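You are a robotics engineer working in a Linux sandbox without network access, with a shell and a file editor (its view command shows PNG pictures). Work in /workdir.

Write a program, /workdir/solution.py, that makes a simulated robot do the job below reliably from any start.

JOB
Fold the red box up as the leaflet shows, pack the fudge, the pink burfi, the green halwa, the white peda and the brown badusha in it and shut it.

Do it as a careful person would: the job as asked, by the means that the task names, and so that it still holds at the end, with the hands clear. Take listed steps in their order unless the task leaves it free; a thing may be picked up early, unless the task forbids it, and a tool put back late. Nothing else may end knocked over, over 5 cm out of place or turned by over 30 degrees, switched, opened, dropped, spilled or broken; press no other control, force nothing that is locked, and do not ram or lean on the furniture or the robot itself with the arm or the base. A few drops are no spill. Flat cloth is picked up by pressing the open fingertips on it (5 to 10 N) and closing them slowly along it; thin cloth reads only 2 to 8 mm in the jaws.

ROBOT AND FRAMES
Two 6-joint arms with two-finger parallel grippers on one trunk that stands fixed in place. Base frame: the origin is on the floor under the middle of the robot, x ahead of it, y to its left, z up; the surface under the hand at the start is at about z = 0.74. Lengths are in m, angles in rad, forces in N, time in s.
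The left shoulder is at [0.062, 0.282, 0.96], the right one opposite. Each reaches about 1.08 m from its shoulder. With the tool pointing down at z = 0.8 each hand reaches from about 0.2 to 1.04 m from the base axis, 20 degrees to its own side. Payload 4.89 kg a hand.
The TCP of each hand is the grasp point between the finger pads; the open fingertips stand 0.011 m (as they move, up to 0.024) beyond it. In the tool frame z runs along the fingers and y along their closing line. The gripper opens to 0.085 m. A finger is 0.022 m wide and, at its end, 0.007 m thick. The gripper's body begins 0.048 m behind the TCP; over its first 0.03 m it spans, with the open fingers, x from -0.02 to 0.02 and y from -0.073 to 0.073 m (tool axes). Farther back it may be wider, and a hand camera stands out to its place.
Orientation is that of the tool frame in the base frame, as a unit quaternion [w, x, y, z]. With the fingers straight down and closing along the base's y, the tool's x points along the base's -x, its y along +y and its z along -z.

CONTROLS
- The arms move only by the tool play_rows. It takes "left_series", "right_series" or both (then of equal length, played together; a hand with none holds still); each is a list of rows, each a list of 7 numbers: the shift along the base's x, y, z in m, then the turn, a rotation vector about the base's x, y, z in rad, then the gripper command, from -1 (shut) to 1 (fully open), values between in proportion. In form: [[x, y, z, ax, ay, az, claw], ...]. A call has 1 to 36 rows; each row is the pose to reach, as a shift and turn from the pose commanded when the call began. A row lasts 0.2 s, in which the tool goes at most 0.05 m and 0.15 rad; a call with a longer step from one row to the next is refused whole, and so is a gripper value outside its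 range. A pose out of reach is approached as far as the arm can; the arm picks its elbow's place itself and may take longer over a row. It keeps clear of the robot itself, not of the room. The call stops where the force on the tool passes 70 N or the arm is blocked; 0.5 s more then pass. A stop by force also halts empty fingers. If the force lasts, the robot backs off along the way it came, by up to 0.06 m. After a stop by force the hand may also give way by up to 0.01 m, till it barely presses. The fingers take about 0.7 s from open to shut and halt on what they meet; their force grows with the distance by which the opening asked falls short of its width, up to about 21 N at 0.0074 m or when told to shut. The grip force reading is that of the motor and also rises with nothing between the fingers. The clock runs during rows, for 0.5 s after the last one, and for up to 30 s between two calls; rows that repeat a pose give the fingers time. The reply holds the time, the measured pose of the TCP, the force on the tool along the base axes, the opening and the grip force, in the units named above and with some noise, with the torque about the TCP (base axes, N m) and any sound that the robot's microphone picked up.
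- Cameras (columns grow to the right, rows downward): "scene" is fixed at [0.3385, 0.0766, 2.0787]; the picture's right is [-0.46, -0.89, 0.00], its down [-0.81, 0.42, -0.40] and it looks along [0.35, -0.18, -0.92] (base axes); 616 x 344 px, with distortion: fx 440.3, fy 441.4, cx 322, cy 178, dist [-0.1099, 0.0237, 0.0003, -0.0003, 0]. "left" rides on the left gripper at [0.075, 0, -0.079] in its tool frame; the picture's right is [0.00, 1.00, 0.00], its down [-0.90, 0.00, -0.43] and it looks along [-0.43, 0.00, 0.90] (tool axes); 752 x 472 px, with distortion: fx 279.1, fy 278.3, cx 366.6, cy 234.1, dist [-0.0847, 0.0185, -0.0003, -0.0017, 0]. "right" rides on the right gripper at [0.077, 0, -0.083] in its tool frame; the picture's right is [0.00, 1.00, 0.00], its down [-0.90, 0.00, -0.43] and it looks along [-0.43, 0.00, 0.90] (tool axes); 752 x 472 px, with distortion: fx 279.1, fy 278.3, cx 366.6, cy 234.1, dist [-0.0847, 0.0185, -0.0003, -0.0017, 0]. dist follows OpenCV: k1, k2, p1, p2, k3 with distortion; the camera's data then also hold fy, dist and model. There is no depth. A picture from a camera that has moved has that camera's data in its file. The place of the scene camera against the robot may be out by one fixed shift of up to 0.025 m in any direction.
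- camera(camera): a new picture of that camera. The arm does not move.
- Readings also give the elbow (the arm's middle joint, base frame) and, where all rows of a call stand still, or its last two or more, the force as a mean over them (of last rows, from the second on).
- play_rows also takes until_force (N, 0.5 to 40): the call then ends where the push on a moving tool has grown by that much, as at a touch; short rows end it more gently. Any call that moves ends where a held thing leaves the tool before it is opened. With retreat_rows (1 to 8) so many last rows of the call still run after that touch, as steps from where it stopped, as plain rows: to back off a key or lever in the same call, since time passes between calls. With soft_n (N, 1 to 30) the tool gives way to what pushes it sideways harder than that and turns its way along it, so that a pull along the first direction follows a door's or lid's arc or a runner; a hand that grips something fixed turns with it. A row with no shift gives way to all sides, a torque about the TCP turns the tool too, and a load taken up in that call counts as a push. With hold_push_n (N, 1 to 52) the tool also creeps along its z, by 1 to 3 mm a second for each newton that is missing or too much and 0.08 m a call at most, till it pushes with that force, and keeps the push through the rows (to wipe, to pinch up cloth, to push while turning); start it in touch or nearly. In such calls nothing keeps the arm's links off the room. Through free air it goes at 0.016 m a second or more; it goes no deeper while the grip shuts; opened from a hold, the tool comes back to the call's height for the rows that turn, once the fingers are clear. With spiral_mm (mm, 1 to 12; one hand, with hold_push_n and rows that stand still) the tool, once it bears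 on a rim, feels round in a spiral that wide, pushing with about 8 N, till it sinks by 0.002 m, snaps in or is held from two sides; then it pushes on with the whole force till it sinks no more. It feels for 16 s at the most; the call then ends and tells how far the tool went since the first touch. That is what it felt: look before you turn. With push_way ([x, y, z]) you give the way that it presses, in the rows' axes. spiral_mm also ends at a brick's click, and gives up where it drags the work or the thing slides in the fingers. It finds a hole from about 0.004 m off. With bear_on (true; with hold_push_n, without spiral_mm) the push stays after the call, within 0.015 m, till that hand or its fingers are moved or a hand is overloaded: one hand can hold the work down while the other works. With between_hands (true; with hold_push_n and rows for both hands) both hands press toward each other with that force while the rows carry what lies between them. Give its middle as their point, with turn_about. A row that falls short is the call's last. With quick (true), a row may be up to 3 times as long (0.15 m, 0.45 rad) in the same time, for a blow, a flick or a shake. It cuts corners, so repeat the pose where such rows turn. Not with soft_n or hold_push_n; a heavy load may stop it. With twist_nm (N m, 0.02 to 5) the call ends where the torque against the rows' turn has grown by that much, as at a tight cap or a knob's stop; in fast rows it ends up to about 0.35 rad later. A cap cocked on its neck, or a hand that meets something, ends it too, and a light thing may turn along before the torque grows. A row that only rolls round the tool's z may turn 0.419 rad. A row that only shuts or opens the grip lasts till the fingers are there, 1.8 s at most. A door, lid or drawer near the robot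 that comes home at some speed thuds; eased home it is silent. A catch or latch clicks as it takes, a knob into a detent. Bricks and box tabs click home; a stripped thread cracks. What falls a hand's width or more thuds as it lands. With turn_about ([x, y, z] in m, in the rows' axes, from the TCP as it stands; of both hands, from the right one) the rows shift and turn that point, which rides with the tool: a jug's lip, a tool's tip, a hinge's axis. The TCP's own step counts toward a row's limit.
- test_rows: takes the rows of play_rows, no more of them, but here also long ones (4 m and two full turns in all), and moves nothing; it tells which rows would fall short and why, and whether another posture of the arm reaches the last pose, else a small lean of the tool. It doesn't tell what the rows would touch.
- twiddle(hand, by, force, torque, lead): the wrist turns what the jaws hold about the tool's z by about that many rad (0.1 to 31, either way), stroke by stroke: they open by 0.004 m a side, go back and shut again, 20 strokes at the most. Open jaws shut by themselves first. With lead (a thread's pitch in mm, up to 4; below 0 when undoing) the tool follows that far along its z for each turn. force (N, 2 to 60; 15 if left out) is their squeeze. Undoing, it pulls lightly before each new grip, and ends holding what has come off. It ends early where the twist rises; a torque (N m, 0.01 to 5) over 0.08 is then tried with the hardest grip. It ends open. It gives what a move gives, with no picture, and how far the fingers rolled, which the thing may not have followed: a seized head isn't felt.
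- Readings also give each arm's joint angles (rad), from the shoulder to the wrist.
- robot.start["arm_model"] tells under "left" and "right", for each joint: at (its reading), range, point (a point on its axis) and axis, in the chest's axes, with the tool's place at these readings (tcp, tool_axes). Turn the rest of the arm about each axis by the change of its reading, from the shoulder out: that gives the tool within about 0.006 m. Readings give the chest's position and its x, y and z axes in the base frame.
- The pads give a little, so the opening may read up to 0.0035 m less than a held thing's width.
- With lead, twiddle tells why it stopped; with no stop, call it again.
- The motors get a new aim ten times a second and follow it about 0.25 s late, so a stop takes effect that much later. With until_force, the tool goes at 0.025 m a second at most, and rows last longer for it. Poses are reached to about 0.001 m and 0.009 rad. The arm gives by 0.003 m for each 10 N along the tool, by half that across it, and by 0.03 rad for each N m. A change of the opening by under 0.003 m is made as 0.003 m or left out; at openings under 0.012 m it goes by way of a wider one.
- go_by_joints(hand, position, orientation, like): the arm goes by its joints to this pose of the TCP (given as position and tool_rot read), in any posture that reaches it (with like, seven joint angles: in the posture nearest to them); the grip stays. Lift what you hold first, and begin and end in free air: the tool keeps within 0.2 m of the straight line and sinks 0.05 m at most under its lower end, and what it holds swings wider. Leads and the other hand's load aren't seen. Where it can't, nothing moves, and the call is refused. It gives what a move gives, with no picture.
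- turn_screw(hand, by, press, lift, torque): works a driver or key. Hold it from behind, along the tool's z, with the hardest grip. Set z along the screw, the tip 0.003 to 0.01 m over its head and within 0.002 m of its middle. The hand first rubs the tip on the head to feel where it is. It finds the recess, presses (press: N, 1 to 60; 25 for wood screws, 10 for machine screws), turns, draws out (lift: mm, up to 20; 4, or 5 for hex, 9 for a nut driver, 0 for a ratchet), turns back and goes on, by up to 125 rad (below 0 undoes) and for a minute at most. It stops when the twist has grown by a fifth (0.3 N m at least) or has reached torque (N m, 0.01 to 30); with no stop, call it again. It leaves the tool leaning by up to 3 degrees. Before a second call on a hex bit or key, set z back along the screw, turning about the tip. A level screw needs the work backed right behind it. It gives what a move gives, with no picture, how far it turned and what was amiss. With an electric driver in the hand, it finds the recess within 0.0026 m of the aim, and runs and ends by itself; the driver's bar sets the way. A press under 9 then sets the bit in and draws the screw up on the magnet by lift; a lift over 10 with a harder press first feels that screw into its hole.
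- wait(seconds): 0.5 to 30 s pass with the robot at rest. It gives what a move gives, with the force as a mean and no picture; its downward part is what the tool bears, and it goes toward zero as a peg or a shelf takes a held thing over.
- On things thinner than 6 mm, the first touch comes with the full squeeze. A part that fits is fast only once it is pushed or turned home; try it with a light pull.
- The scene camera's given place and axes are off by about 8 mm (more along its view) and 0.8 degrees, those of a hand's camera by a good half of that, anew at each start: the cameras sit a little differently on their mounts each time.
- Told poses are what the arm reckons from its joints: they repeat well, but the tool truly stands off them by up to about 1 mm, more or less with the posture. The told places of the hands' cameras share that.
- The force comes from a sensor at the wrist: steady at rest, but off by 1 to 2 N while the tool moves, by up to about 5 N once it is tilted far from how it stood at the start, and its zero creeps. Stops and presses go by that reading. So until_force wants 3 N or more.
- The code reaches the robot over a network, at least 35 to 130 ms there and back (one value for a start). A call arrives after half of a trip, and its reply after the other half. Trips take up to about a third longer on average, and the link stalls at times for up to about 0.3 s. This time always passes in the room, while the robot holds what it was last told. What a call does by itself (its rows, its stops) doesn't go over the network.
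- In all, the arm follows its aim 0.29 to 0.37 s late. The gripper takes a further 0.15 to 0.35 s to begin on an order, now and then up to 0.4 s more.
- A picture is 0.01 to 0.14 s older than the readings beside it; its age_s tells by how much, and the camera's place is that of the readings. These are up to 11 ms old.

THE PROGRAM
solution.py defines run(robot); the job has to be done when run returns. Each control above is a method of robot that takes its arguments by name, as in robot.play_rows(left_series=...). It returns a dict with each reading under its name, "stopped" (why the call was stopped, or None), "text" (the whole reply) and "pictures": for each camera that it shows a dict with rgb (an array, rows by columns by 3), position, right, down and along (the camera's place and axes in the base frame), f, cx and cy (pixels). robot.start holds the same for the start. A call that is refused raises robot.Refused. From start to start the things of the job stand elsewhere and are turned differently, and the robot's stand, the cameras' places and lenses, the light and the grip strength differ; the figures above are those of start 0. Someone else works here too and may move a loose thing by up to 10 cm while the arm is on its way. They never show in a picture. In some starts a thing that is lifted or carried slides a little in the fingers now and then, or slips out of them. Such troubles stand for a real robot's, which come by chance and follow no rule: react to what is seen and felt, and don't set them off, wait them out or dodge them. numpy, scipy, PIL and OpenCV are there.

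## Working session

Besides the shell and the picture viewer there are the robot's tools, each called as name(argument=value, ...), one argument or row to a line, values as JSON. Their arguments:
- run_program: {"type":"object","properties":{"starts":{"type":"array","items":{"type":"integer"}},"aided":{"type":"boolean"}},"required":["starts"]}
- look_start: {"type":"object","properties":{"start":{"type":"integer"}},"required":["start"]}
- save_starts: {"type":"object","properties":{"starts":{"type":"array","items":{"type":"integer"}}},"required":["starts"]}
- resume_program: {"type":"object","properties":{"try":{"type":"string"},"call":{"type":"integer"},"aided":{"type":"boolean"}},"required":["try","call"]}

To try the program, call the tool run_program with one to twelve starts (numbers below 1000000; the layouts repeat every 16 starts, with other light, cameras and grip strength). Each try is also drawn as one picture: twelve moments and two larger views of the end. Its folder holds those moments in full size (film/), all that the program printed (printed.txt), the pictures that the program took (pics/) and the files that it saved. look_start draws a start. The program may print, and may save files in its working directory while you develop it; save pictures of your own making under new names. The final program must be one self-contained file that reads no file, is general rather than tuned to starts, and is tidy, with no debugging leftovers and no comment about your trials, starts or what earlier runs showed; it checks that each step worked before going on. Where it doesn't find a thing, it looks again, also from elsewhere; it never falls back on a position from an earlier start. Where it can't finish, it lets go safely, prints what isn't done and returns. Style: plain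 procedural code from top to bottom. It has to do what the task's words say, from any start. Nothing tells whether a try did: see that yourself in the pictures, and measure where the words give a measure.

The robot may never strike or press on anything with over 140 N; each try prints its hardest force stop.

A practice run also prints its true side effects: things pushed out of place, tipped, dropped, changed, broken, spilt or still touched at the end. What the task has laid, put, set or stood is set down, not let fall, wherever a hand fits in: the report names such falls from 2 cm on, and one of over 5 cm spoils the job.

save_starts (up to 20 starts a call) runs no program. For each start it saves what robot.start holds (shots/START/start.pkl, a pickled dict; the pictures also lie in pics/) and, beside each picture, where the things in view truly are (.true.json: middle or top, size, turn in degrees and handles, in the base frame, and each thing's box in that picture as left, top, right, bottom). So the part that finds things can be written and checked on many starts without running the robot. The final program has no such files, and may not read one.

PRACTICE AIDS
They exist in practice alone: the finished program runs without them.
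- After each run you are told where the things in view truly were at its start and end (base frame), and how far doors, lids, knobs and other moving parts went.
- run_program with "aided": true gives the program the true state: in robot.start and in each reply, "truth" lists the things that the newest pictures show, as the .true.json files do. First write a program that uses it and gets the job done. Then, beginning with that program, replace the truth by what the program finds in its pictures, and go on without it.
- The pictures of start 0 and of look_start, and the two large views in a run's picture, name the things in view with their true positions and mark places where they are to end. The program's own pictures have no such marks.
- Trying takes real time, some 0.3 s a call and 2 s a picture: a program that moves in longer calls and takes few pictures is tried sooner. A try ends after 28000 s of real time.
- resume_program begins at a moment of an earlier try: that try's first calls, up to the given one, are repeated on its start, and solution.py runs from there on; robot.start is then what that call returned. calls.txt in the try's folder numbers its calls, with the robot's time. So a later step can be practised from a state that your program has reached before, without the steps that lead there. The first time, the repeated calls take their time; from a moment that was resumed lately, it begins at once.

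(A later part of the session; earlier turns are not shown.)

```bash
cd /workdir && cat src/40_pack.py src/50_shut.py; ls src; cat dev/wrap.py dev/exp.py; cat dev/resume.py; cat lg
```

```text
# ---------------------------------------------------------------- packing

SLOTS = {  # name: u and v in the box, the azimuth of the hand's camera there, and how far the hand may lean that way
    "fudge": (1, -2, -90, 36),
    "pink burfi": (52, 0, 180, 26),
    "green halwa": (-47, 0, 180, 8),
    "white peda": (2, -43, -90, 10),
    "brown badusha": (2, 42, -90, 26),
}
FLOOR = 3.0


def sweet_pose(name, place, camera, lean, opening):
    """The pose that has the jaws round a sweet that lies on `place`. `camera` is an azimuth of the base frame."""
    axes = attitude(camera, lean, camera, 0)
    middle = place + UP * (SWEETS[name][2] / 2 + lean / 15) / 1000
    return middle - axes[:, 2] * (tip_reach(SWEETS[name][0]) - 0.005), axes, SWEETS[name][0] + opening


def lying_at(name):
    x, y, _ = world["sweets"][name]
    return np.array([x, y, world["table"] + TRAY_TOP / 1000])


def plan_grip(name):
    """The camera's azimuth and the lean with which the left hand takes this sweet, clear of its neighbours."""
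    yaw, length = world["sweets"][name][2], SWEETS[name][0]
    u, v, side, most = SLOTS[name]
    others = np.vstack([sweet_outline(other, pose[2]) + lying_at(other) for other, pose in world["sweets"].items()
                        if other != name])

    def cost(choice):
        camera, lean = choice
        across, along, _ = np.abs((others - lying_at(name)) @ turn(UP, camera)).T * 1000
        room = np.maximum(across - 11 - lean / 4, along - length / 2 - 18).min()
        poses = [above(sweet_pose(name, lying_at(name), camera, lean, 0), 45),
                 above(sweet_pose(name, on_box([u, v, FLOOR]), world["box"][2] + side, min(lean, most), 0), 70)]
        shoulder = SHOULDERS["left"] - lying_at(name)
        twist = abs(wrap(camera - np.degrees(np.arctan2(shoulder[1], shoulder[0]))))
        return (sum(max(0, 18 - spare_reach("left", pose) * 1000) for pose in poses) * 5 + max(0, 12 - room) * 5
                + lean * 0.5 + max(0, lean - most) + twist * 0.1 + max(0, twist - 130) * 10)

    pitch = 15 if name in ROUND else 90 if length == SWEETS[name][1] else 180
    return min(((camera, lean) for camera in yaw + 90 + np.arange(0, 360, pitch) for lean in range(0, 37, 2)), key=cost)


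def holds_sweet():
    return world["reply"]["left_finger_force"] > 1.2


def pick_sweet(name):
    """Look at the sweet from just above it, and take it with a grip too light to dent it. Returns the hand's lean."""
    for _ in range(4):
        start = lying_at(name)
        camera, lean = plan_grip(name)
        hover = sweet_pose(name, start + UP * 0.045, camera, lean, 12)
        move("left", above(world["left"], 75), above(hover, 75), hover)
        if find_sweets(take("left", "scene"), [name]):
            raise Trouble(f"the {name} is not to be seen")
        before, (camera, lean) = camera, plan_grip(name)
        if np.linalg.norm(lying_at(name) - start) < 0.012 and abs(wrap(camera - before)) < 35:
            break
    else:
        raise Trouble(f"the {name} does not lie still")
    grip = sweet_pose(name, lying_at(name), camera, lean, 12)
    go("left", above(grip, 34))
    if move("left", grip, step=5, until_force=4) and np.linalg.norm(measured("left")[0] - grip[0]) > 0.004:
        raise Trouble(f"the fingers met something beside the {name}")
    set_jaws("left", SWEETS[name][0] - 2)
    if not holds_sweet():
        raise Trouble(f"the fingers have missed the {name}")
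    return lean


def pack_sweet(name):
    """Carry a sweet low over the table, lift it over the wall and set it down in its place in the box."""
    drag_box()
    let_go()
    lean = pick_sweet(name)
    u, v, side, most = SLOTS[name]
    target = sweet_pose(name, on_box([u, v, FLOOR + 2]), world["box"][2] + side, min(lean, most), -2)
    low, high = above(world["left"], 42), above(target, 72)
    parts = [part for part in np.linspace(0, 1, 21)
             if np.abs(in_box(low[0] + low[1][:, 2] * 0.02 + (high[0] - low[0]) * part)[:2]).max() > 165]
    outside = low[0] + (high[0] - low[0]) * [1, 1, 0] * max(parts, default=0), *low[1:]
    start = world["box"]
    if not move("left", low, outside, above(outside, 72), high, step=20, loaded=True) and holds_sweet():
        look()
        if apart(start, world["box"]) > 15:
            raise Trouble("the box was moved")
        target = follow(target, start, world["box"])
        move("left", above(target, 60), above(target, 22), step=10, loaded=True)
    if not holds_sweet():
        raise Trouble(f"the {name} slipped out of the fingers")
    move("left", target, step=1.2, until_force=3)
    set_jaws("left", SWEETS[name][0] + 6)
    go("left", above(world["left"], 75), step=15)
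    world["sweets"][name] = (*on_box([u, v, 0])[:2], world["box"][2] + side + 90)
    if find_sweets(take("left", "right", "scene"), [name]) or not packed(name):
        raise Trouble(f"the {name} is not in the box")


def packed(name):
    return np.abs(in_box(lying_at(name))[:2]).max() < 60


# ---------------------------------------------------------------- shutting

LID_HINGE = np.array([85.5, 0.0, 52.3])


def sweep_lid():
    """Push the back wall up and the lid two thirds over, against the left hand in front of the box."""
    travel("left", tips_at([-90, 0, 25], rolling_axes(50, 15)), 90)
    route = [tips_at(ray(angle) * 204.5 + [93, 0, -16.5], attitude(0)) for angle in range(15, 91, 5)]
    for angle in range(10, 61, 5):
        axes, normal = attitude(0, np.interp(angle, [10, 55], [0, 40]), 0), ray(angle)
        touch = [81.9, 0, 52.4] + ray(90 + angle) * np.interp(angle, [10, 60], [135, 80]) + normal * 1.5
        route.append(tips_at(touch + normal * tip_drop(axes, box_axes() @ normal), axes))
    travel("right", tips_at([325, 0, 40], attitude(0)), 150)
    move("right", *route, step=10, loaded=True)


def corner_pose(lid, flap, clear=0.0):
    """The left hand with one pad on the lid and one on its flap, when the lid points at the elevation `lid`
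    and the flap is bent by `flap`."""
    crease = LID_HINGE + 152 * ray(lid)
    on_lid = crease - 30 * ray(lid) + 1.5 * ray(lid - 90)
    on_flap = crease + 22 * ray(lid + flap) + 1.5 * ray(lid + flap - 90)
    span = on_lid - on_flap
    axes = rolling_axes(np.degrees(np.arctan2(span[2], span[0])), 15)
    middle = (on_lid + on_flap) / 2 + UP * (tip_drop(rolling_axes(0, 15)) + clear)
    return tips_at(middle, axes, float(np.linalg.norm(span)))


def tuck_flap():
    go("left", shifted("left", [-45, 0, 0]), shifted("left", [-45, 0, 120]), corner_pose(150, 50, 30))
    see('left', 'scene')
    move("left", corner_pose(150, 50), corner_pose(154, 55), step=6, loaded=True)
    see('left', 'scene')
    axes = attitude(0, 25, 0)
    stop = np.array([86.2 + tip_drop(axes, box_axes()[:, 0]), 0, 34])
    go("right", shifted("right", [40, 0, 15]), tips_at(stop + [20, 0, 50], axes), tips_at(stop + [20, 0, 0], axes))
    move("right", tips_at(stop, axes), step=4, loaded=True)
    see('right', 'scene')
    for lid, flap in ((155, 65), (156, 75), (157, 85), (158, 95), (159, 103), (163, 103), (167, 103)):
        move("left", corner_pose(lid, flap), step=4, loaded=True)
        see('scene')
    on_lid = LID_HINGE + 122 * ray(167) + 1.5 * ray(77)
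    route = [tips_at(on_lid - 20 * ray(lean) + UP * 1.7, rolling_axes(lean, 15), 40) for lean in (25, 15, 5, -3)]
    move("left", *route, step=5, loaded=True)
    see('left', 'scene')
    feel("left", -UP, 32, 9)
    see('left', 'scene')
    let_up("left", 70)
    see('left', 'scene')
    go("right", shifted("right", [30, 0, 0]), shifted("right", [30, 0, 100]))
    see('right', 'scene')
10_motion.py
20_see.py
22_sweets.py
25_look.py
30_fold.py
40_pack.py
50_shut.py


# ================= development wrapper =================
import pickle, sys
np.set_printoptions(suppress=True, linewidth=200)
TRUE = {}
SHORTN = {'right side': 'RS', 'left side': 'LS', 'right front ear': 'RFE', 'left front ear': 'LFE', 'right back ear': 'RBE', 'left back ear': 'LBE',
          'front wall': 'FW', 'wall top': 'WT', 'inner wall': 'IW', 'back wall': 'BW', 'lid': 'LID', 'lid flap': 'FLAP', 'right lid wing': 'RW', 'left lid wing': 'LW'}
LOG = []
class Spy:
    def __init__(s, robot):
        s.r = robot; s.start = robot.start; s.Refused = robot.Refused; s.n = 0; s.shown = {}
        s.take(robot.start)
    def take(s, r):
        for t in r.get('truth', []): TRUE[t['name']] = t
    def __getattr__(s, name):
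        f = getattr(s.r, name)
        def call(**kw):
            r = f(**kw); s.n += 1; s.take(r)
            fr = sys._getframe(1); names = []
            while fr and fr.f_code.co_name != 'run':
                if fr.f_code.co_name not in ('play', 'move', 'go', '<listcomp>'): names.append(fr.f_code.co_name)
                fr = fr.f_back
            line = '%d t%.0f %s ' % (s.n, r.get('clock', 0), '<'.join(names[:2]))
            if name == 'camera':
                pickle.dump(dict(pic=r['pictures'][kw['camera']], truth=r.get('truth'), box=world.get('box'), reply={k: v for k, v in world['reply'].items() if k not in ('pictures', 'truth')}, by=names), open('c%03d.pkl' % s.n, 'wb'))
                line += 'CAM ' + kw['camera'] + ' '
            elif 'box' in world:
                for h in HANDS:
                    if h + '_series' in kw or name == 'wait':
                        w, x, y, z = r[h + '_tool_rot']; A = Rotation.from_quat([x, y, z, w]).as_matrix()
                        p = in_box(np.array(r[h + '_position']) + A[:, 2] * tip_reach(r[h + '_grip_width'] * 1000))
                        line += '%s(%.1f %.1f %.1f) F(%.1f %.1f %.1f) ' % (h[0], *p, *(box_axes().T @ r[h + '_ft_force']))
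                        if r[h + '_grip_width'] > 0.001: line += 'w%.1f g%.1f ' % (r[h + '_grip_width'] * 1000, r[h + '_finger_force'])
            for t in r.get('truth', []):
                if t['name'] == 'red box' and 'box' in world: v = '(%.0f %.0f %.0f y%.0f t%.0f)' % (*in_box(t['centre']), wrap(t['yaw'] + 90 - world['box'][2]), t['tilt']); k = 'box'
                elif 'now' in t: v = '%d' % round(t['now']); k = SHORTN.get(t['name'][8:], t['name'])
                else: continue
                if s.shown.get(k, '0') != v: line += '%s=%s ' % (k, v); s.shown[k] = v
            extra = [l for l in r['text'].split('\n') if not l.startswith(('left_', 'right_', 'chest', 'clock', 'truth', 'pictures', 'taken')) and 'joints allow' not in l]
            line += ' '.join(extra).replace('the force on the tool changed by as much as was asked; the commanded pose now lies on the row\'s line, as far along as the tool got', 'touch').replace('stopped in row', 'STOP')[:170]
            if name != 'camera' or '=' in line: open('log.txt', 'a').write(line + '\n')
            return r
        return call

def begin(robot):
    robot = Spy(robot)
    world.update(robot=robot, reply=robot.start, table=TABLE_Z, heard='', holding=None, pinching=None, white={}, mounts={c: np.zeros(6) for c in ('left', 'right', 'scene')}, bends={n: 0.0 for n in PANELS})
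    if 'left_position' not in robot.start: world['reply'] = robot.wait(seconds=0.5)
    for hand in HANDS:
        o = opening_of(hand)
        world[hand] = (*measured(hand), 0.0 if o < 2 else min(o, 85.0))
    return robot

def true_box():
    t = TRUE['red box']
    world['box'] = (t['centre'][0], t['centre'][1], wrap(t['yaw'] + 90))
    for k, a in (('red box front wall', 0), ('red box back wall', 180), ('red box lid', 180)):
        if k in TRUE and False: pass

def see(*cams):
    for c in cams: world['robot'].camera(camera=c)

def angles():
    print({SHORTN[k[8:]]: round(t['now']) for k, t in TRUE.items() if 'now' in t and k[8:] in SHORTN})

MINE = {'near side': 'right side', 'far side': 'left side', 'near front ear': 'right front ear', 'far front ear': 'left front ear', 'near back ear': 'right back ear', 'far back ear': 'left back ear',
        'flap': 'lid flap', 'near wing': 'right lid wing', 'far wing': 'left lid wing'}
def note(*a): open('log.txt', 'a').write(' '.join(map(str, a)) + '\n')
_look, _fit_box, _sees_box, _stand_back = look, fit_box, sees_box, stand_back
DBG = {}
def fit_box(*a, **k):
    r = _fit_box(*a, **k); DBG['count'] = r[2]; return r
def sees_box(views, box, bends):
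    frames = panel_frames(box, bends)
    inside = np.concatenate([view["box"][silhouette(view, frames) > 0] for view in views])
    DBG['share'] = (inside < 0).sum() / max(1, (inside > 0).sum()); ok = _sees_box(views, box, bends)
    if not ok: note('  !! sees_box fails', DBG, np.round(box, 3))
    return ok
def look(*creases):
    views = _look(*creases); line = '  LOOK n%d s%.3f ' % (DBG['count'], DBG['share'])
    if 'red box' in TRUE:
        t = TRUE['red box']; line += 'err(%.1f %.1f y%.1f) ' % (*in_box(t['centre'])[:2], wrap(t['yaw'] + 90 - world['box'][2]))
    for n, a in world['bends'].items():
        t = TRUE.get('red box ' + MINE.get(n, n))
        if n == 'base': continue
        if n in creases or (t and 'now' in t and abs(t['now'] - a) > 8): line += '%s %.0f/%s ' % (SHORTN[MINE.get(n, n)], a, t and round(t['now']))
    note(line); save_world(); return views
def save_world():
    pickle.dump({k: v for k, v in world.items() if k not in ('robot', 'reply')}, open('w%03d.pkl' % world['robot'].n, 'wb'))
def stand_back():
    e = sys.exc_info()[1]
    if e: note('  !! TROUBLE', e)
    _stand_back()
def restore(robot):
    begin(robot); world.update(pickle.loads(STATE))
_find_sweets = find_sweets
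def find_sweets(views, names, *a):
    r = _find_sweets(views, names, *a); line = '  SWEET '
    for n in names:
        p, t = world['sweets'][n], TRUE.get(n)
        if n in r: line += n + ' NONE '
        elif t: line += '%s err(%.1f %.1f y%.0f) at(%.0f %.0f %.0f t%.0f) ' % (n[-5:], (p[0] - t['centre'][0]) * 1000, (p[1] - t['centre'][1]) * 1000, 0 if n in ROUND else wrap(p[2] - t['yaw'], 90), *in_box(t['centre']), t['tilt'])
    note(line); save_world(); return r

def run(robot):
    restore(robot)
    world['bends'].update({'near back ear': 78.0, 'far back ear': 78.0})
    try:
        persist(bring_over); note('place', np.round(world['place'], 3), np.round(world['box'], 3))
        for side in SIDES: persist(fold_wing, side)
        persist(fold_flap)
        persist(raise_back_wall)
        for name in SWEETS: persist(pack_sweet, name)
    except Trouble as e:
        note('  !! FAILED', e)
    save_world(); angles()
import sys,glob,pickle,numpy as np
# resume.py RUN [n] -> dev/state.py with the world as saved after call n (default: last)
d=glob.glob('/workdir/runs/'+sys.argv[1])[0]
f=sorted(glob.glob(d+'/w*.pkl'))[-1] if len(sys.argv)<3 else d+'/w%03d.pkl'%int(sys.argv[2])
open('/workdir/dev/state.py','w').write('\nSTATE = %r\n' % pickle.dumps(pickle.load(open(f,'rb'))))
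print(f, open(d+'/calls.txt').read().strip().split('\n')[-1][:80])
#!/bin/bash
# lg RUN_START [from [to]] : log of a run ; lg s RUN : short form of all starts of a run
if [ "$1" = s ]; then for d in /workdir/runs/$2_*; do echo "== $d"; grep -E "^  !!|^place|^edge|^note|short|would|heard|passed|blocked" $d/log.txt | cut -c1-${3:-200}; cat $d/printed.txt | tail -5 | cut -c1-400; done; exit; fi
d=$(ls -d /workdir/runs/$1* | tail -1); sed -n "${2:-1},${3:-\$}p" $d/log.txt | cut -c1-170
```

```bash
cd /workdir; ls runs | tail -20; nproc; free -g
```

```text
030_start3
031_start3
032_start3
033_start3
034_start3
035_start3
036_start3
037_start3
038_start3
039_start3
040_start3
041_start0
041_start1
041_start10
041_start13
041_start6
041_start8
042_start7
042_start8
043_start8
2
               total        used        free      shared  buff/cache   available
Mem:               3           0           3           0           0           3
Swap:              0           0           0
```

```bash
cd /workdir && cat v/t7.py dev/lib.py v/ov.py; ./lg 042_start8 1 110
```

```text
exec(open('/workdir/dev/lib.py').read())
import os
for run in sys.argv[1:]:
  R=glob.glob('/workdir/runs/'+run)[0]
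  for f in sorted(glob.glob(R+'/w*.pkl')):
    n=int(f[-7:-4])
    if not all(os.path.exists(R+'/c%03d.pkl'%(n-i)) for i in range(3)): continue
    D=[load(R+'/c%03d.pkl'%(n-2+i)) for i in range(3)]
    if D[2]['pic']['rgb'].shape[0]!=344 or 'look' not in D[2]['by']: continue
    reset(); world.update(load(f)); T={t['name']:t for d in D for t in d['truth']}
    if 'red box' not in T: continue
    vs=[digest(c,d['pic']) for c,d in zip(('left','right','scene'),D)]; b=world['bends']; free=[k for k in b if b[k]]
    out=''
    for v in [[v] for v in vs]+[vs]:
        p,bb,c=fit_box(v,world['box'],b,free); e=(np.array(T['red box']['centre'])-on_box([0,0,0],p))@turn(UP,p[2])*1000
        out+='(%4.1f %4.1f %4.1f n%3d) '%(e[0],e[1],wrap(T['red box']['yaw']+90-p[2]),c)
    print(n,out,[x for x in D[0]['by'] if x not in ('look','take')][:1], ' '.join('%.0f'%bb[k] for k in ('front wall','near side','far side')))
  print(world['mounts'])
import glob, pickle, json, time, sys
exec(''.join(open(f).read() for f in sorted(glob.glob('/workdir/src/*.py'))))
np.set_printoptions(suppress=True, precision=2, linewidth=220)
def load(p): return pickle.load(open(p, 'rb'))
def reset():
    world.clear(); world.update(table=TABLE_Z, white={}, mounts={c: np.zeros(6) for c in ('left', 'right', 'scene')}, bends={n: 0.0 for n in PANELS}, heard='')
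def shot_truth(k):
    T = {}
    for cam in ('scene', 'left', 'right'):
        for t in json.load(open(f'/workdir/shots/{k}/pics/000_{cam}.true.json'))['things']: T[t['name']] = t
    return T
def pose_of(t): return (t['centre'][0], t['centre'][1], wrap(t['yaw'] + 90))
def overlay(view, box, bends, scale=1, marks=True):
    im = np.clip(view['tint'][:, :, ::-1] * 200, 0, 255).astype(np.uint8)
    im = cv2.resize(im, None, fx=scale, fy=scale, interpolation=cv2.INTER_CUBIC)
    fr = panel_frames(box, bends)
    for n in PANELS:
        for p in project(view, on_face(fr[n], RIMS[n][0], view['place'])):
            if np.abs(p).max() < 3000: cv2.circle(im, tuple(((p + .5) * scale - .5).round().astype(int).tolist()), 0 if scale < 2 else 1, (255, 255, 0), -1)
    if marks:
        for p in edge_marks(view, fr, 4)[2]: cv2.circle(im, tuple(((p + .5) * scale - .5).round().astype(int).tolist()), 1, (255, 0, 0), -1)
    return im
exec(open('/workdir/dev/lib.py').read())
# ov.py RUN n [n..] : overlay of the three pictures of the look that ended at call n
R=glob.glob('/workdir/runs/'+sys.argv[1])[0]; rows=[]
for n in map(int,sys.argv[2:]):
    reset(); world.update(load(R+'/w%03d.pkl'%n))
    vs=[digest(c,load(R+'/c%03d.pkl'%(n-2+i))['pic']) for i,c in enumerate(('left','right','scene'))]
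    rows.append(np.hstack([overlay(v,world['box'],world['bends']) for v in vs[:2]]))
cv2.imwrite('/workdir/v/a.png',np.vstack(rows))
1 t2 stand_back<stand_back 
2 t5 stand_back<stand_back 
edge (np.float64(0.5), np.float64(-0.5)) [   0.655   -0.116 -109.424]
6 t10 slide_blank<lay_out l(-162.3 0.0 112.3) F(-0.8 0.1 0.5) r(214.9 0.1 110.0) F(-0.3 -0.7 0.5) box=(5 3 1 y0 t0) 
  LOOK n522 s0.006 err(5.4 2.7 y0.4) 
10 t12 slide_blank<lay_out l(-162.2 0.2 13.7) F(-0.9 -0.0 0.1) 
11 t15 feel<slide_blank l(-162.0 -0.2 7.2) F(-0.8 0.5 1.8) box=(5 3 2 y0 t0) STOP 8 (left hand): touch
12 t16 slide_blank<lay_out r(214.9 0.0 11.4) F(-0.7 -0.9 0.6) 
13 t18 feel<slide_blank r(214.9 -0.2 4.7) F(-0.4 -0.9 1.0) STOP 7 (right hand): touch
  LOOK n333 s0.004 err(4.2 2.8 y-0.0) 
17 t22 slide_blank<lay_out l(-86.9 -27.2 6.8) F(-4.4 1.2 7.0) r(272.7 88.2 4.6) F(-0.0 -3.3 7.1) box=(62 22 2 y14 t0) 
18 t24 slide_blank<lay_out l(-85.5 -28.6 113.9) F(-0.8 0.2 0.2) r(273.0 88.0 112.1) F(-0.7 -1.0 -0.1) box=(63 22 2 y15 t0) 
19 t0 take<look CAM left box=(-6 2 2 y-4 t0) 
  LOOK n480 s0.003 err(4.2 2.3 y0.4) 
22 t26 slide_blank<lay_out l(-162.1 0.3 112.2) F(-0.3 -0.2 0.2) r(214.8 0.3 110.6) F(-0.4 -0.4 0.5) box=(4 2 2 y0 t0) 
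  LOOK n505 s0.008 err(4.5 2.3 y0.4) 
26 t28 slide_blank<lay_out l(-161.7 0.7 13.5) F(-0.5 0.1 0.3) box=(5 2 2 y0 t0) 
27 t30 feel<slide_blank l(-161.8 0.2 7.4) F(-0.3 0.7 1.4) STOP 8 (left hand): touch
28 t31 slide_blank<lay_out r(215.3 0.3 11.8) F(-0.1 -0.8 0.8) 
29 t33 feel<slide_blank r(215.2 0.1 4.4) F(-0.1 -0.5 1.7) STOP 8 (right hand): touch
  LOOK n357 s0.005 err(5.0 2.4 y0.4) 
33 t36 slide_blank<lay_out l(-150.7 -7.8 6.8) F(-2.9 2.0 7.0) r(226.4 15.8 4.4) F(-2.8 -3.4 7.1) box=(14 3 2 y2 t0) 
34 t38 slide_blank<lay_out l(-149.8 -9.9 112.9) F(-1.5 -0.2 -0.2) r(226.3 16.2 111.8) F(-0.1 -0.6 -0.1) 
35 t0 take<look CAM left box=(3 2 2 y-2 t0) 
  LOOK n491 s0.003 err(4.2 2.2 y-0.4) 
38 t42 calibrate<lay_out l(-215.1 0.4 170.2) F(0.2 -0.1 -0.4) r(330.6 0.1 180.4) F(0.3 -0.7 -0.5) box=(4 2 2 y-0 t0) 
  LOOK n185 s0.013 err(0.5 3.1 y-1.9) 
42 t46 calibrate<lay_out l(-149.7 49.6 170.0) F(-0.5 -0.1 -0.2) r(90.4 70.0 180.4) F(0.3 -0.8 0.4) box=(1 3 2 y-2 t0) 
  LOOK n568 s0.007 err(6.0 2.2 y-0.3) 
place [  0.653  -0.19  -90.5  ] [  0.654  -0.194 -91.643]
46 t49 reach_for<hold l(-50.1 -0.1 114.6) F(-0.9 -0.0 -0.4) box=(-1 1 2 y-0 t0) 
  LOOK n540 s0.008 err(-0.3 1.4 y-0.4) 
50 t51 travel<reach_for l(-49.6 0.3 13.6) F(-0.7 0.1 -0.6) box=(-0 1 2 y-0 t0) 
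51 t54 feel<hold l(-49.9 0.2 7.0) F(-0.7 0.3 0.9) box=(-0 1 1 y-0 t0) STOP 8 (left hand): touch
52 t55 bear_down<hold l(-49.9 0.3 5.1) F(-5.6 -7.8 43.1) 
53 t57 bear_down<hold l(-49.9 0.3 5.2) F(-1.6 -4.4 44.3) 
  LOOK n506 s0.008 err(-1.0 1.7 y-0.5) 
57 t61 travel<raise_edge r(9.9 -141.0 5.5) F(0.3 -0.1 0.6) box=(-1 2 1 y-0 t0) 
58 t62 travel<raise_edge r(10.8 -138.6 5.7) F(0.0 -0.8 -0.2) 
59 t64 feel<raise_edge r(10.5 -138.0 0.0) F(-0.1 -0.1 0.9) STOP 6 (right hand): touch
60 t65 feel<raise_edge r(10.6 -137.0 -0.1) F(0.9 -0.6 1.6) STOP 3 (right hand): touch
61 t66 feel<raise_edge r(10.0 -135.9 0.0) F(0.1 0.2 0.8) STOP 3 (right hand): touch
62 t68 raise_edge<fold_side r(10.5 -130.6 0.0) F(0.4 -13.0 4.9) 
63 t70 raise_edge<fold_side r(10.9 -128.7 5.7) F(2.6 -14.1 -0.4) box=(-1 3 1 y1 t0) RS=6 
64 t71 raise_edge<fold_side r(11.7 -125.7 13.2) F(3.5 -12.3 -1.2) box=(-2 5 1 y2 t0) RS=15 
65 t72 raise_edge<fold_side r(11.6 -122.0 21.2) F(3.5 -15.7 1.8) RS=25 
66 t74 raise_edge<fold_side r(11.6 -117.1 29.2) F(4.7 -14.5 4.5) RS=35 
67 t76 raise_edge<fold_side r(11.6 -111.0 35.9) F(4.1 -14.7 8.4) RS=45 
68 t77 raise_edge<fold_side r(10.4 -140.8 34.9) F(0.2 -0.7 -0.1) RS=18 
69 t81 travel<over_fold r(55.2 -148.1 5.5) F(-0.1 -0.5 0.4) 
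70 t84 feel<over_fold r(55.1 -131.0 5.8) F(0.2 -1.3 0.3) STOP 15 (right hand): touch
71 t89 over_fold<fold_side r(54.6 -46.2 23.3) F(1.8 -16.6 14.9) box=(-2 7 1 y2 t0) RBE=-28 RS=148 RFE=-28 
72 t93 over_fold<fold_side r(54.9 -109.2 78.0) F(0.2 -0.1 -0.4) RFE=-16 RBE=-16 RS=76 
73 t95 overlook<expect r(60.4 60.3 199.7) F(0.1 -0.4 -0.4) 
  LOOK n466 s0.022 err(-0.8 1.4 y-0.4) RS 72/76 RFE 0/-16 RBE 0/-16 
77 t100 travel<raise_edge r(9.9 140.7 4.7) F(-0.0 -1.1 0.4) box=(-1 1 1 y-0 t0) 
78 t101 feel<raise_edge r(10.3 140.5 0.0) F(-0.2 -1.3 1.2) STOP 6 (right hand): touch
79 t104 feel<raise_edge r(10.2 134.5 0.0) F(-0.5 0.2 0.7) STOP 7 (right hand): touch
80 t105 raise_edge<fold_side r(11.0 131.9 0.9) F(1.8 13.4 -0.4) box=(-1 0 1 y-0 t0) LS=1 
81 t106 raise_edge<fold_side r(11.3 130.4 9.1) F(2.0 14.6 -1.1) box=(-1 -1 1 y-0 t0) LS=11 
82 t108 raise_edge<fold_side r(11.9 127.8 16.3) F(3.6 15.0 0.6) LS=19 
83 t110 raise_edge<fold_side r(11.8 123.6 25.2) F(3.4 14.0 3.6) LS=30 
84 t111 raise_edge<fold_side r(11.9 118.4 32.7) F(3.8 12.8 6.4) LS=41 
85 t112 raise_edge<fold_side r(12.0 111.9 38.8) F(4.2 11.9 9.1) LS=51 
86 t115 raise_edge<fold_side r(10.1 141.7 33.3) F(0.2 -0.9 0.1) LS=22 
87 t119 travel<over_fold r(54.9 147.2 5.1) F(-0.5 -1.0 0.3) 
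88 t122 feel<over_fold r(54.9 133.2 4.9) F(-0.4 0.4 0.1) LS=23 STOP 12 (right hand): touch
89 t127 over_fold<fold_side r(55.0 50.1 26.0) F(-0.4 15.0 11.6) box=(0 -2 1 y-1 t0) LBE=-23 LS=146 LFE=-23 
90 t130 over_fold<fold_side r(54.7 111.7 78.4) F(0.3 -1.1 -0.3) LBE=-11 LS=75 LFE=-11 
91 t132 overlook<expect r(59.8 60.0 199.8) F(0.2 -0.7 0.1) 
  LOOK n353 s0.022 err(-0.1 1.5 y-0.4) LS 72/75 RFE 0/-16 RBE 0/-16 LFE 0/-11 LBE 0/-11 
95 t135 travel<fold_ear r(81.9 -117.1 19.5) F(-0.2 -0.5 0.3) box=(-0 2 1 y-0 t0) 
96 t142 fold_ear<persist r(45.4 -53.2 19.6) F(0.5 0.3 0.0) RBE=159 RS=74 
97 t145 fold_ear<persist r(106.9 -48.9 75.5) F(0.3 -0.4 -0.3) RBE=81 
98 t147 overlook<expect r(59.5 59.2 199.5) F(0.3 -0.5 -0.2) 
  LOOK n352 s0.020 err(-0.4 1.4 y-0.4) RFE 0/-16 RBE 86/81 LFE 0/-11 LBE 0/-11 
102 t150 travel<fold_ear r(82.3 116.3 20.2) F(-0.4 -0.9 0.4) box=(-0 1 1 y-0 t0) 
103 t157 fold_ear<persist r(45.5 53.0 19.9) F(0.4 -0.4 -0.3) LBE=154 LS=71 
104 t160 fold_ear<persist r(107.4 48.1 75.1) F(-0.1 -0.5 -0.4) LBE=79 LS=70 
105 t162 overlook<expect r(59.8 59.3 200.0) F(0.1 -0.7 -0.2) 
  LOOK n374 s0.018 err(-0.5 1.1 y-0.3) RFE 0/-16 LFE 0/-11 LBE 76/79 
109 t164 let_up<let_go l(-52.1 -3.2 24.7) F(-1.4 0.4 -1.4) box=(-3 -1 2 y1 t0) 
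110 t166 reach_for<hold l(-169.9 -45.1 112.3) F(-0.6 0.1 -1.0) 
  LOOK n529 s0.016 err(-0.7 1.1 y0.5) RFE 0/-16 LFE 0/-11 
114 t169 travel<reach_for l(-169.4 -45.0 12.8) F(-0.7 0.3 -0.9) box=(-1 1 2 y1 t0) 
115 t171 feel<hold l(-169.2 -45.0 5.3) F(-0.4 0.4 1.0) STOP 9 (left hand): touch
116 t173 bear_down<hold l(-169.2 -44.9 3.5) F(-3.8 -7.6 36.2) 
117 t174 bear_down<hold l(-169.2 -45.0 3.7) F(-0.6 -1.0 35.4) 
  LOOK n429 s0.019 err(-0.6 0.6 y0.5) RFE 0/-16 LFE 0/-11 
121 t179 travel<fold_ear r(-82.1 116.2 20.0) F(0.0 -0.3 0.3) 
122 t186 fold_ear<persist r(-45.4 53.3 19.5) F(-1.1 -1.3 0.4) LFE=155 LS=69 
123 t189 fold_ear<persist r(-106.8 48.9 74.9) F(-0.4 -0.2 -0.4) LFE=79 LS=68 
124 t193 overlook<expect r(60.4 59.7 199.7) F(-0.1 -0.7 -0.1) 
  LOOK n463 s0.018 err(-0.5 0.8 y0.5) RFE 0/-16 LFE 77/79 
128 t195 let_up<let_go l(-170.4 -47.7 31.5) F(-0.5 0.4 -1.2) box=(-2 -0 2 y1 t0) 
129 t197 reach_for<hold l(-170.0 45.8 113.1) F(-0.6 0.4 -0.2) 
  LOOK n543 s0.015 err(-0.3 0.9 y0.3) RFE 0/-16 
133 t199 travel<reach_for l(-169.8 44.8 12.1) F(-0.6 0.4 -0.5) box=(-0 1 2 y0 t0) 
134 t202 feel<hold l(-170.0 45.0 5.4) F(-0.1 0.6 0.5) STOP 8 (left hand): touch
135 t203 bear_down<hold l(-169.9 45.1 3.6) F(-4.1 -7.7 35.6) 
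136 t205 bear_down<hold l(-170.0 45.1 3.7) F(-1.1 -1.3 34.8) 
  LOOK n420 s0.010 err(-0.2 0.8 y0.4) RFE 0/-16 
140 t209 travel<fold_ear r(-82.0 -117.0 20.1) F(0.1 -0.4 0.7) 
141 t217 fold_ear<persist r(-45.4 -53.4 19.6) F(-0.4 0.2 0.5) RFE=156 RS=69 
142 t220 fold_ear<persist r(-107.3 -49.0 75.1) F(0.2 -0.5 -0.4) RFE=80 
143 t223 overlook<expect r(60.9 59.2 199.3) F(0.2 -0.9 -0.1) 
  LOOK n437 s0.006 err(-0.2 0.7 y0.4) RFE 75/80 
147 t226 let_up<let_go l(-171.3 41.9 30.5) F(-0.4 0.5 -1.1) box=(-1 -0 2 y0 t0) 
148 t228 travel<raise_front l(-215.0 0.4 109.9) F(-0.6 0.7 0.6) 
149 t232 reach_for<hold r(49.2 15.8 111.6) F(-0.1 -0.2 -0.8) 
```

```bash
cd /workdir && time python3 v/t7.py 042_start8 042_start7 2>&1 | cut -c1-200
```

```text
9 ( 5.9  3.9  0.3 n144) ( 3.7  2.0  0.5 n256) ( 5.2  3.1  0.4 n226) ( 5.4  2.7  0.4 n523)  ['slide_blank'] 0 0 0
16 ( 5.9  5.0  0.8 n 81) ( 3.8  1.3  0.5 n 95) ( 5.2  3.1  0.3 n225) ( 4.2  2.9 -0.0 n332)  ['slide_blank'] 0 0 0
21 ( 6.8  3.1  0.5 n175) ( 3.9  1.4  0.6 n183) ( 5.6  2.4  0.4 n210) ( 4.2  2.3  0.4 n482)  ['slide_blank'] 0 0 0
25 ( 6.6  3.0  0.5 n178) ( 4.2  1.3  0.6 n189) ( 5.6  2.4  0.4 n213) ( 4.5  2.3  0.4 n505)  ['slide_blank'] 0 0 0
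32 ( 6.4  3.6  0.6 n 99) ( 3.5  1.3  0.6 n 78) ( 5.4  2.4  0.4 n218) ( 5.0  2.1  0.3 n360)  ['slide_blank'] 0 0 0
37 ( 6.4  2.9 -0.4 n186) ( 3.8  1.5 -0.3 n183) ( 5.3  2.3 -0.4 n206) ( 4.2  2.3 -0.4 n489)  ['slide_blank'] 0 0 0
41 (-0.5  8.0 -0.2 n126) (-0.2 -5.2 -0.2 n105) ( 5.2  2.3 -0.5 n234) ( 0.5  3.2 -1.9 n189)  ['calibrate'] 0 0 0
45 ( 6.4  2.1 -0.4 n212) ( 5.5  2.1 -0.3 n220) ( 5.6  2.5 -0.3 n151) ( 6.0  2.2 -0.3 n569)  ['calibrate'] 0 0 0
49 ( 0.5  1.1 -0.3 n245) (-0.6  1.5 -0.4 n215) (-0.3  1.5 -0.3 n125) (-0.3  1.4 -0.4 n540)  ['reach_for'] 0 0 0
56 (-0.6  1.9 -0.5 n184) (-1.0  1.1 -0.4 n208) (-0.3  1.4 -0.3 n127) (-1.0  1.7 -0.5 n505)  ['hold'] 0 0 0
76 (-2.4  1.9 -0.5 n135) (-0.8  1.3 -0.4 n216) (-1.5  0.9 -0.6 n124) (-0.8  1.3 -0.4 n466)  ['overlook'] 0 72 0
94 (-1.6  1.8 -0.4 n119) (-0.0  0.9 -0.3 n154) (-2.0  0.9 -0.4 n100) (-0.1  1.1 -0.3 n351)  ['overlook'] 0 71 72
101 (-1.5  1.8 -0.4 n 98) (-0.3  1.1 -0.3 n172) (-2.2  0.9 -0.4 n100) (-0.4  1.2 -0.3 n351)  ['overlook'] 0 71 72
108 (-1.6  1.7 -0.4 n100) (-0.5  1.0 -0.3 n187) (-2.0  0.9 -0.4 n100) (-0.5  1.1 -0.3 n373)  ['overlook'] 0 71 68
113 (-0.5  1.4  0.5 n211) (-0.8  1.0  0.5 n211) (-1.3  0.9  0.5 n124) (-0.7  1.1  0.5 n529)  ['reach_for'] 0 71 68
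120 (-0.7  0.8  0.7 n140) (-0.6  0.6  0.5 n202) (-1.5  0.9  0.4 n119) (-0.6  0.6  0.5 n429)  ['hold'] 0 70 69
127 (-0.6  1.1  0.7 n141) (-0.6  0.8  0.5 n214) (-0.9  0.7  0.4 n131) (-0.5  0.8  0.5 n461)  ['overlook'] 0 71 67
132 ( 0.0  1.0  0.3 n193) (-0.5  0.8  0.3 n219) (-0.3  0.7  0.2 n136) (-0.3  0.9  0.3 n542)  ['reach_for'] 0 70 66
139 (-0.1 -0.3  0.3 n101) (-0.2  1.1  0.3 n214) (-0.3  0.6  0.3 n133) (-0.2  0.8  0.4 n420)  ['hold'] 0 70 67
146 (-0.1 -0.3  0.3 n103) (-0.4  0.9  0.3 n223) ( 0.0  0.7  0.3 n141) (-0.2  0.7  0.4 n441)  ['overlook'] 0 65 67
152 (-0.3  2.4  0.2 n127) ( 0.3 -1.2  0.1 n124) (-0.1  1.0  0.1 n165) (-0.1  0.4 -0.4 n316)  ['reach_for'] 0 68 65
159 (-0.6  2.0  0.2 n119) ( 0.1 -2.1  0.0 n 51) (-1.0  0.4  0.0 n193) (-1.1 -0.7 -0.6 n258)  ['hold'] 0 64 68
179 ( 1.3  1.3 -0.2 n 96) (-0.3  0.9 -0.1 n188) ( 1.1  1.2 -0.3 n136) (-0.3  0.4  0.0 n396)  ['overlook'] 56 65 68
183 ( 1.2  1.4 -0.3 n118) ( 0.4 -1.5 -0.0 n135) (-2.9  0.8 -0.2 n184) ( 0.1 -1.0 -0.2 n374)  ['reach_for'] 45 64 68
190 ( 0.9  0.7 -0.1 n121) ( 0.2 -2.2 -0.1 n 78) (-3.1  0.6 -0.3 n144) ( 0.1  0.3 -0.6 n283)  ['roll_front'] 42 96 89
200 (-1.2  1.2  0.3 n 47) (-0.3 -1.1  0.5 n 96) (-0.1  0.3  0.5 n134) (-0.3  0.9  0.0 n245)  ['click_front'] 91 94 88
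212 (-3.3  1.4  0.3 n 62) (-0.7  1.5  0.3 n175) ( 2.1  0.2  0.2 n112) (-0.7  1.4  0.3 n311)  ['overlook'] 89 92 87
{'left': array([-3.58, -0.5 , -5.06,  0.15,  0.15,  0.03]), 'right': array([-4.02,  3.55,  0.46, -0.77,  0.32,  0.56]), 'scene': array([ 5.85,  7.1 ,  5.07, -0.83,  0.38, -0.07])}
9 ( 2.1  1.3 -0.4 n151) ( 2.3  1.9 -0.2 n240) ( 3.3  0.9 -0.3 n251) ( 2.3  1.7 -0.2 n631)  ['slide_blank'] 0 0 0
16 ( 1.9  2.0 -0.4 n 81) ( 2.7  3.7 -0.8 n 73) ( 3.0  0.8 -0.3 n243) ( 1.9  2.1 -0.4 n385)  ['slide_blank'] 0 0 0
21 ( 2.3 -0.2  0.4 n178) ( 2.5  1.2  0.3 n203) ( 2.4  0.0  0.3 n257) ( 2.4  0.6  0.4 n633)  ['slide_blank'] 0 0 0
25 ( 2.2  0.4  0.4 n183) ( 2.7  1.4  0.3 n204) ( 2.5 -0.1  0.3 n247) ( 2.6  0.8  0.4 n622)  ['slide_blank'] 0 0 0
32 ( 1.8  0.8  0.2 n104) ( 4.1  2.1  0.6 n 73) ( 2.7 -0.0  0.3 n238) ( 1.8  0.7  0.3 n356)  ['slide_blank'] 0 0 0
37 ( 2.1  0.4  0.2 n191) ( 2.5  1.2  0.1 n195) ( 2.1 -0.3  0.2 n244) ( 2.3  0.6  0.2 n623)  ['slide_blank'] 0 0 0
41 (-0.8  2.2  0.3 n102) (-0.4 -4.0  0.3 n108) ( 1.6 -0.3  0.2 n296) (-0.3  0.2 -0.5 n400)  ['calibrate'] 0 0 0
45 ( 2.3  0.4  0.2 n204) ( 3.1  1.3  0.2 n195) ( 2.2 -0.2  0.2 n184) ( 2.4  0.7  0.2 n588)  ['calibrate'] 0 0 0
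49 (-0.1 -0.0  0.3 n231) (-1.0  0.1  0.3 n219) (-0.2  0.1  0.2 n172) (-0.7  0.1  0.3 n599)  ['reach_for'] 0 0 0
57 (-0.2  2.2  0.2 n160) (-0.9  1.0  0.3 n216) (-0.1  1.0  0.3 n171) (-0.9  2.0  0.1 n519)  ['hold'] 0 0 0
74 (-0.4  1.0  0.2 n232) (-0.6  0.5  0.2 n315) (-0.1  0.9  0.1 n208) (-0.5  0.8  0.2 n752)  ['persist'] 0 0 0
78 (-0.1  0.7  0.1 n234) (-0.6  0.4  0.2 n291) ( 0.2  1.0  0.1 n170) (-0.2  0.6  0.2 n685)  ['reach_for'] 0 0 0
85 ( 0.2  1.7 -0.0 n157) (-0.7  0.5  0.2 n266) ( 0.2  0.8  0.1 n168) (-0.6  1.6 -0.0 n584)  ['hold'] 0 0 0
102 (-0.7  0.9  0.0 n232) (-0.9  0.5  0.0 n314) (-0.2  0.5 -0.0 n208) (-0.8  0.6  0.0 n759)  ['persist'] 0 0 0
106 (-0.1  0.0 -0.0 n226) (-0.9  0.4  0.1 n290) ( 0.1  0.6 -0.1 n168) (-0.3  0.3 -0.0 n680)  ['reach_for'] 0 0 0
113 (-1.3  1.4 -0.2 n139) (-0.6 -0.1  0.1 n263) (-0.0  0.5 -0.1 n167) (-0.7  1.2 -0.2 n545)  ['hold'] 0 0 0
131 (-2.4  1.6  0.2 n111) (-0.4  0.7  0.4 n229) ( 0.3  0.8  0.5 n119) (-0.4  0.8  0.4 n464)  ['overlook'] 0 72 0
149 (-2.1  1.7  0.4 n105) (-0.8  0.5  0.6 n159) (-0.5  0.5  0.5 n119) (-0.8  0.7  0.6 n374)  ['overlook'] 0 71 73
156 (-0.6  1.6  0.4 n 87) (-0.9  0.5  0.6 n179) (-1.1  0.6  0.5 n122) (-0.9  0.5  0.6 n383)  ['overlook'] 0 71 73
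163 (-1.6  1.6  0.4 n 97) (-1.0  0.4  0.6 n196) (-0.9  0.5  0.5 n136) (-1.0  0.5  0.6 n416)  ['overlook'] 0 71 68
168 (-0.7  0.6  0.3 n205) (-0.7  0.0  0.3 n213) (-0.5 -0.0  0.3 n173) (-0.7  0.1  0.3 n582)  ['reach_for'] 0 69 67
175 (-0.6  0.5  0.3 n108) (-0.7  0.3  0.3 n207) (-0.4  0.2  0.2 n160) (-0.6  0.4  0.3 n467)  ['hold'] 0 70 68
182 (-0.4  0.0  0.1 n102) (-0.6  0.1  0.3 n220) ( 0.0  0.1  0.2 n165) (-0.6  0.2  0.3 n479)  ['overlook'] 0 70 66
187 (-0.7  0.4  0.0 n192) (-0.9  0.5  0.1 n231) (-0.6  0.3  0.1 n182) (-0.8  0.4  0.0 n597)  ['reach_for'] 0 69 66
194 (-0.5 -0.3 -0.0 n 93) (-0.8  0.4  0.1 n217) (-0.2  0.3  0.1 n175) (-0.6  0.2  0.1 n462)  ['hold'] 0 69 67
201 (-0.6 -0.3  0.0 n 90) (-1.1  0.5  0.0 n220) ( 0.3  0.4  0.1 n192) (-0.7  0.3  0.1 n462)  ['overlook'] 0 64 67
207 (-1.3  1.5 -0.1 n123) (-0.6 -2.1 -0.3 n104) (-0.6  0.1 -0.2 n185) (-1.1 -0.4 -0.7 n325)  ['reach_for'] 0 65 65
214 (-1.4  2.0 -0.1 n119) (-1.4 -2.7 -0.1 n 51) (-1.3  0.5 -0.4 n198) (-1.4  0.1 -0.7 n321)  ['hold'] 0 65 68
234 (-1.5 -0.1  0.0 n 99) (-0.8 -0.3  0.6 n191) ( 0.9  0.3  0.4 n186) (-0.8 -0.3  0.6 n436)  ['overlook'] 55 66 67
238 ( 0.2  0.1  0.1 n103) (-0.5 -2.3  0.6 n129) (-1.5 -0.1  0.3 n180) (-0.6 -2.0  0.6 n387)  ['reach_for'] 41 63 68
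244 (-0.2  0.7  0.6 n130) (-1.0 -1.7  0.6 n 79) (-1.9  1.0  0.5 n168) (-1.1  0.4  0.2 n323)  ['roll_front'] 40 94 89
254 ( 0.8 -1.4 -2.4 n 30) (-0.1 -0.3 -0.4 n 58) (-1.4 -0.5 -0.7 n162) ( 0.1  0.1 -0.6 n235)  ['click_front'] 90 94 87
266 (-4.0  0.7 -0.2 n 64) (-0.9  0.1 -0.2 n181) (-0.6 -0.4 -0.1 n173) (-0.9  0.6 -0.3 n393)  ['overlook'] 89 80 86
{'left': array([ 1.39,  0.13, -2.92, -0.14,  0.18,  0.05]), 'right': array([-6.21,  0.04, -2.91,  0.  ,  0.28,  0.29]), 'scene': array([ 7.1 ,  4.26, 13.33,  0.4 ,  0.13,  0.21])}
real	0m20.127s
user	0m19.937s
sys	0m0.248s
```

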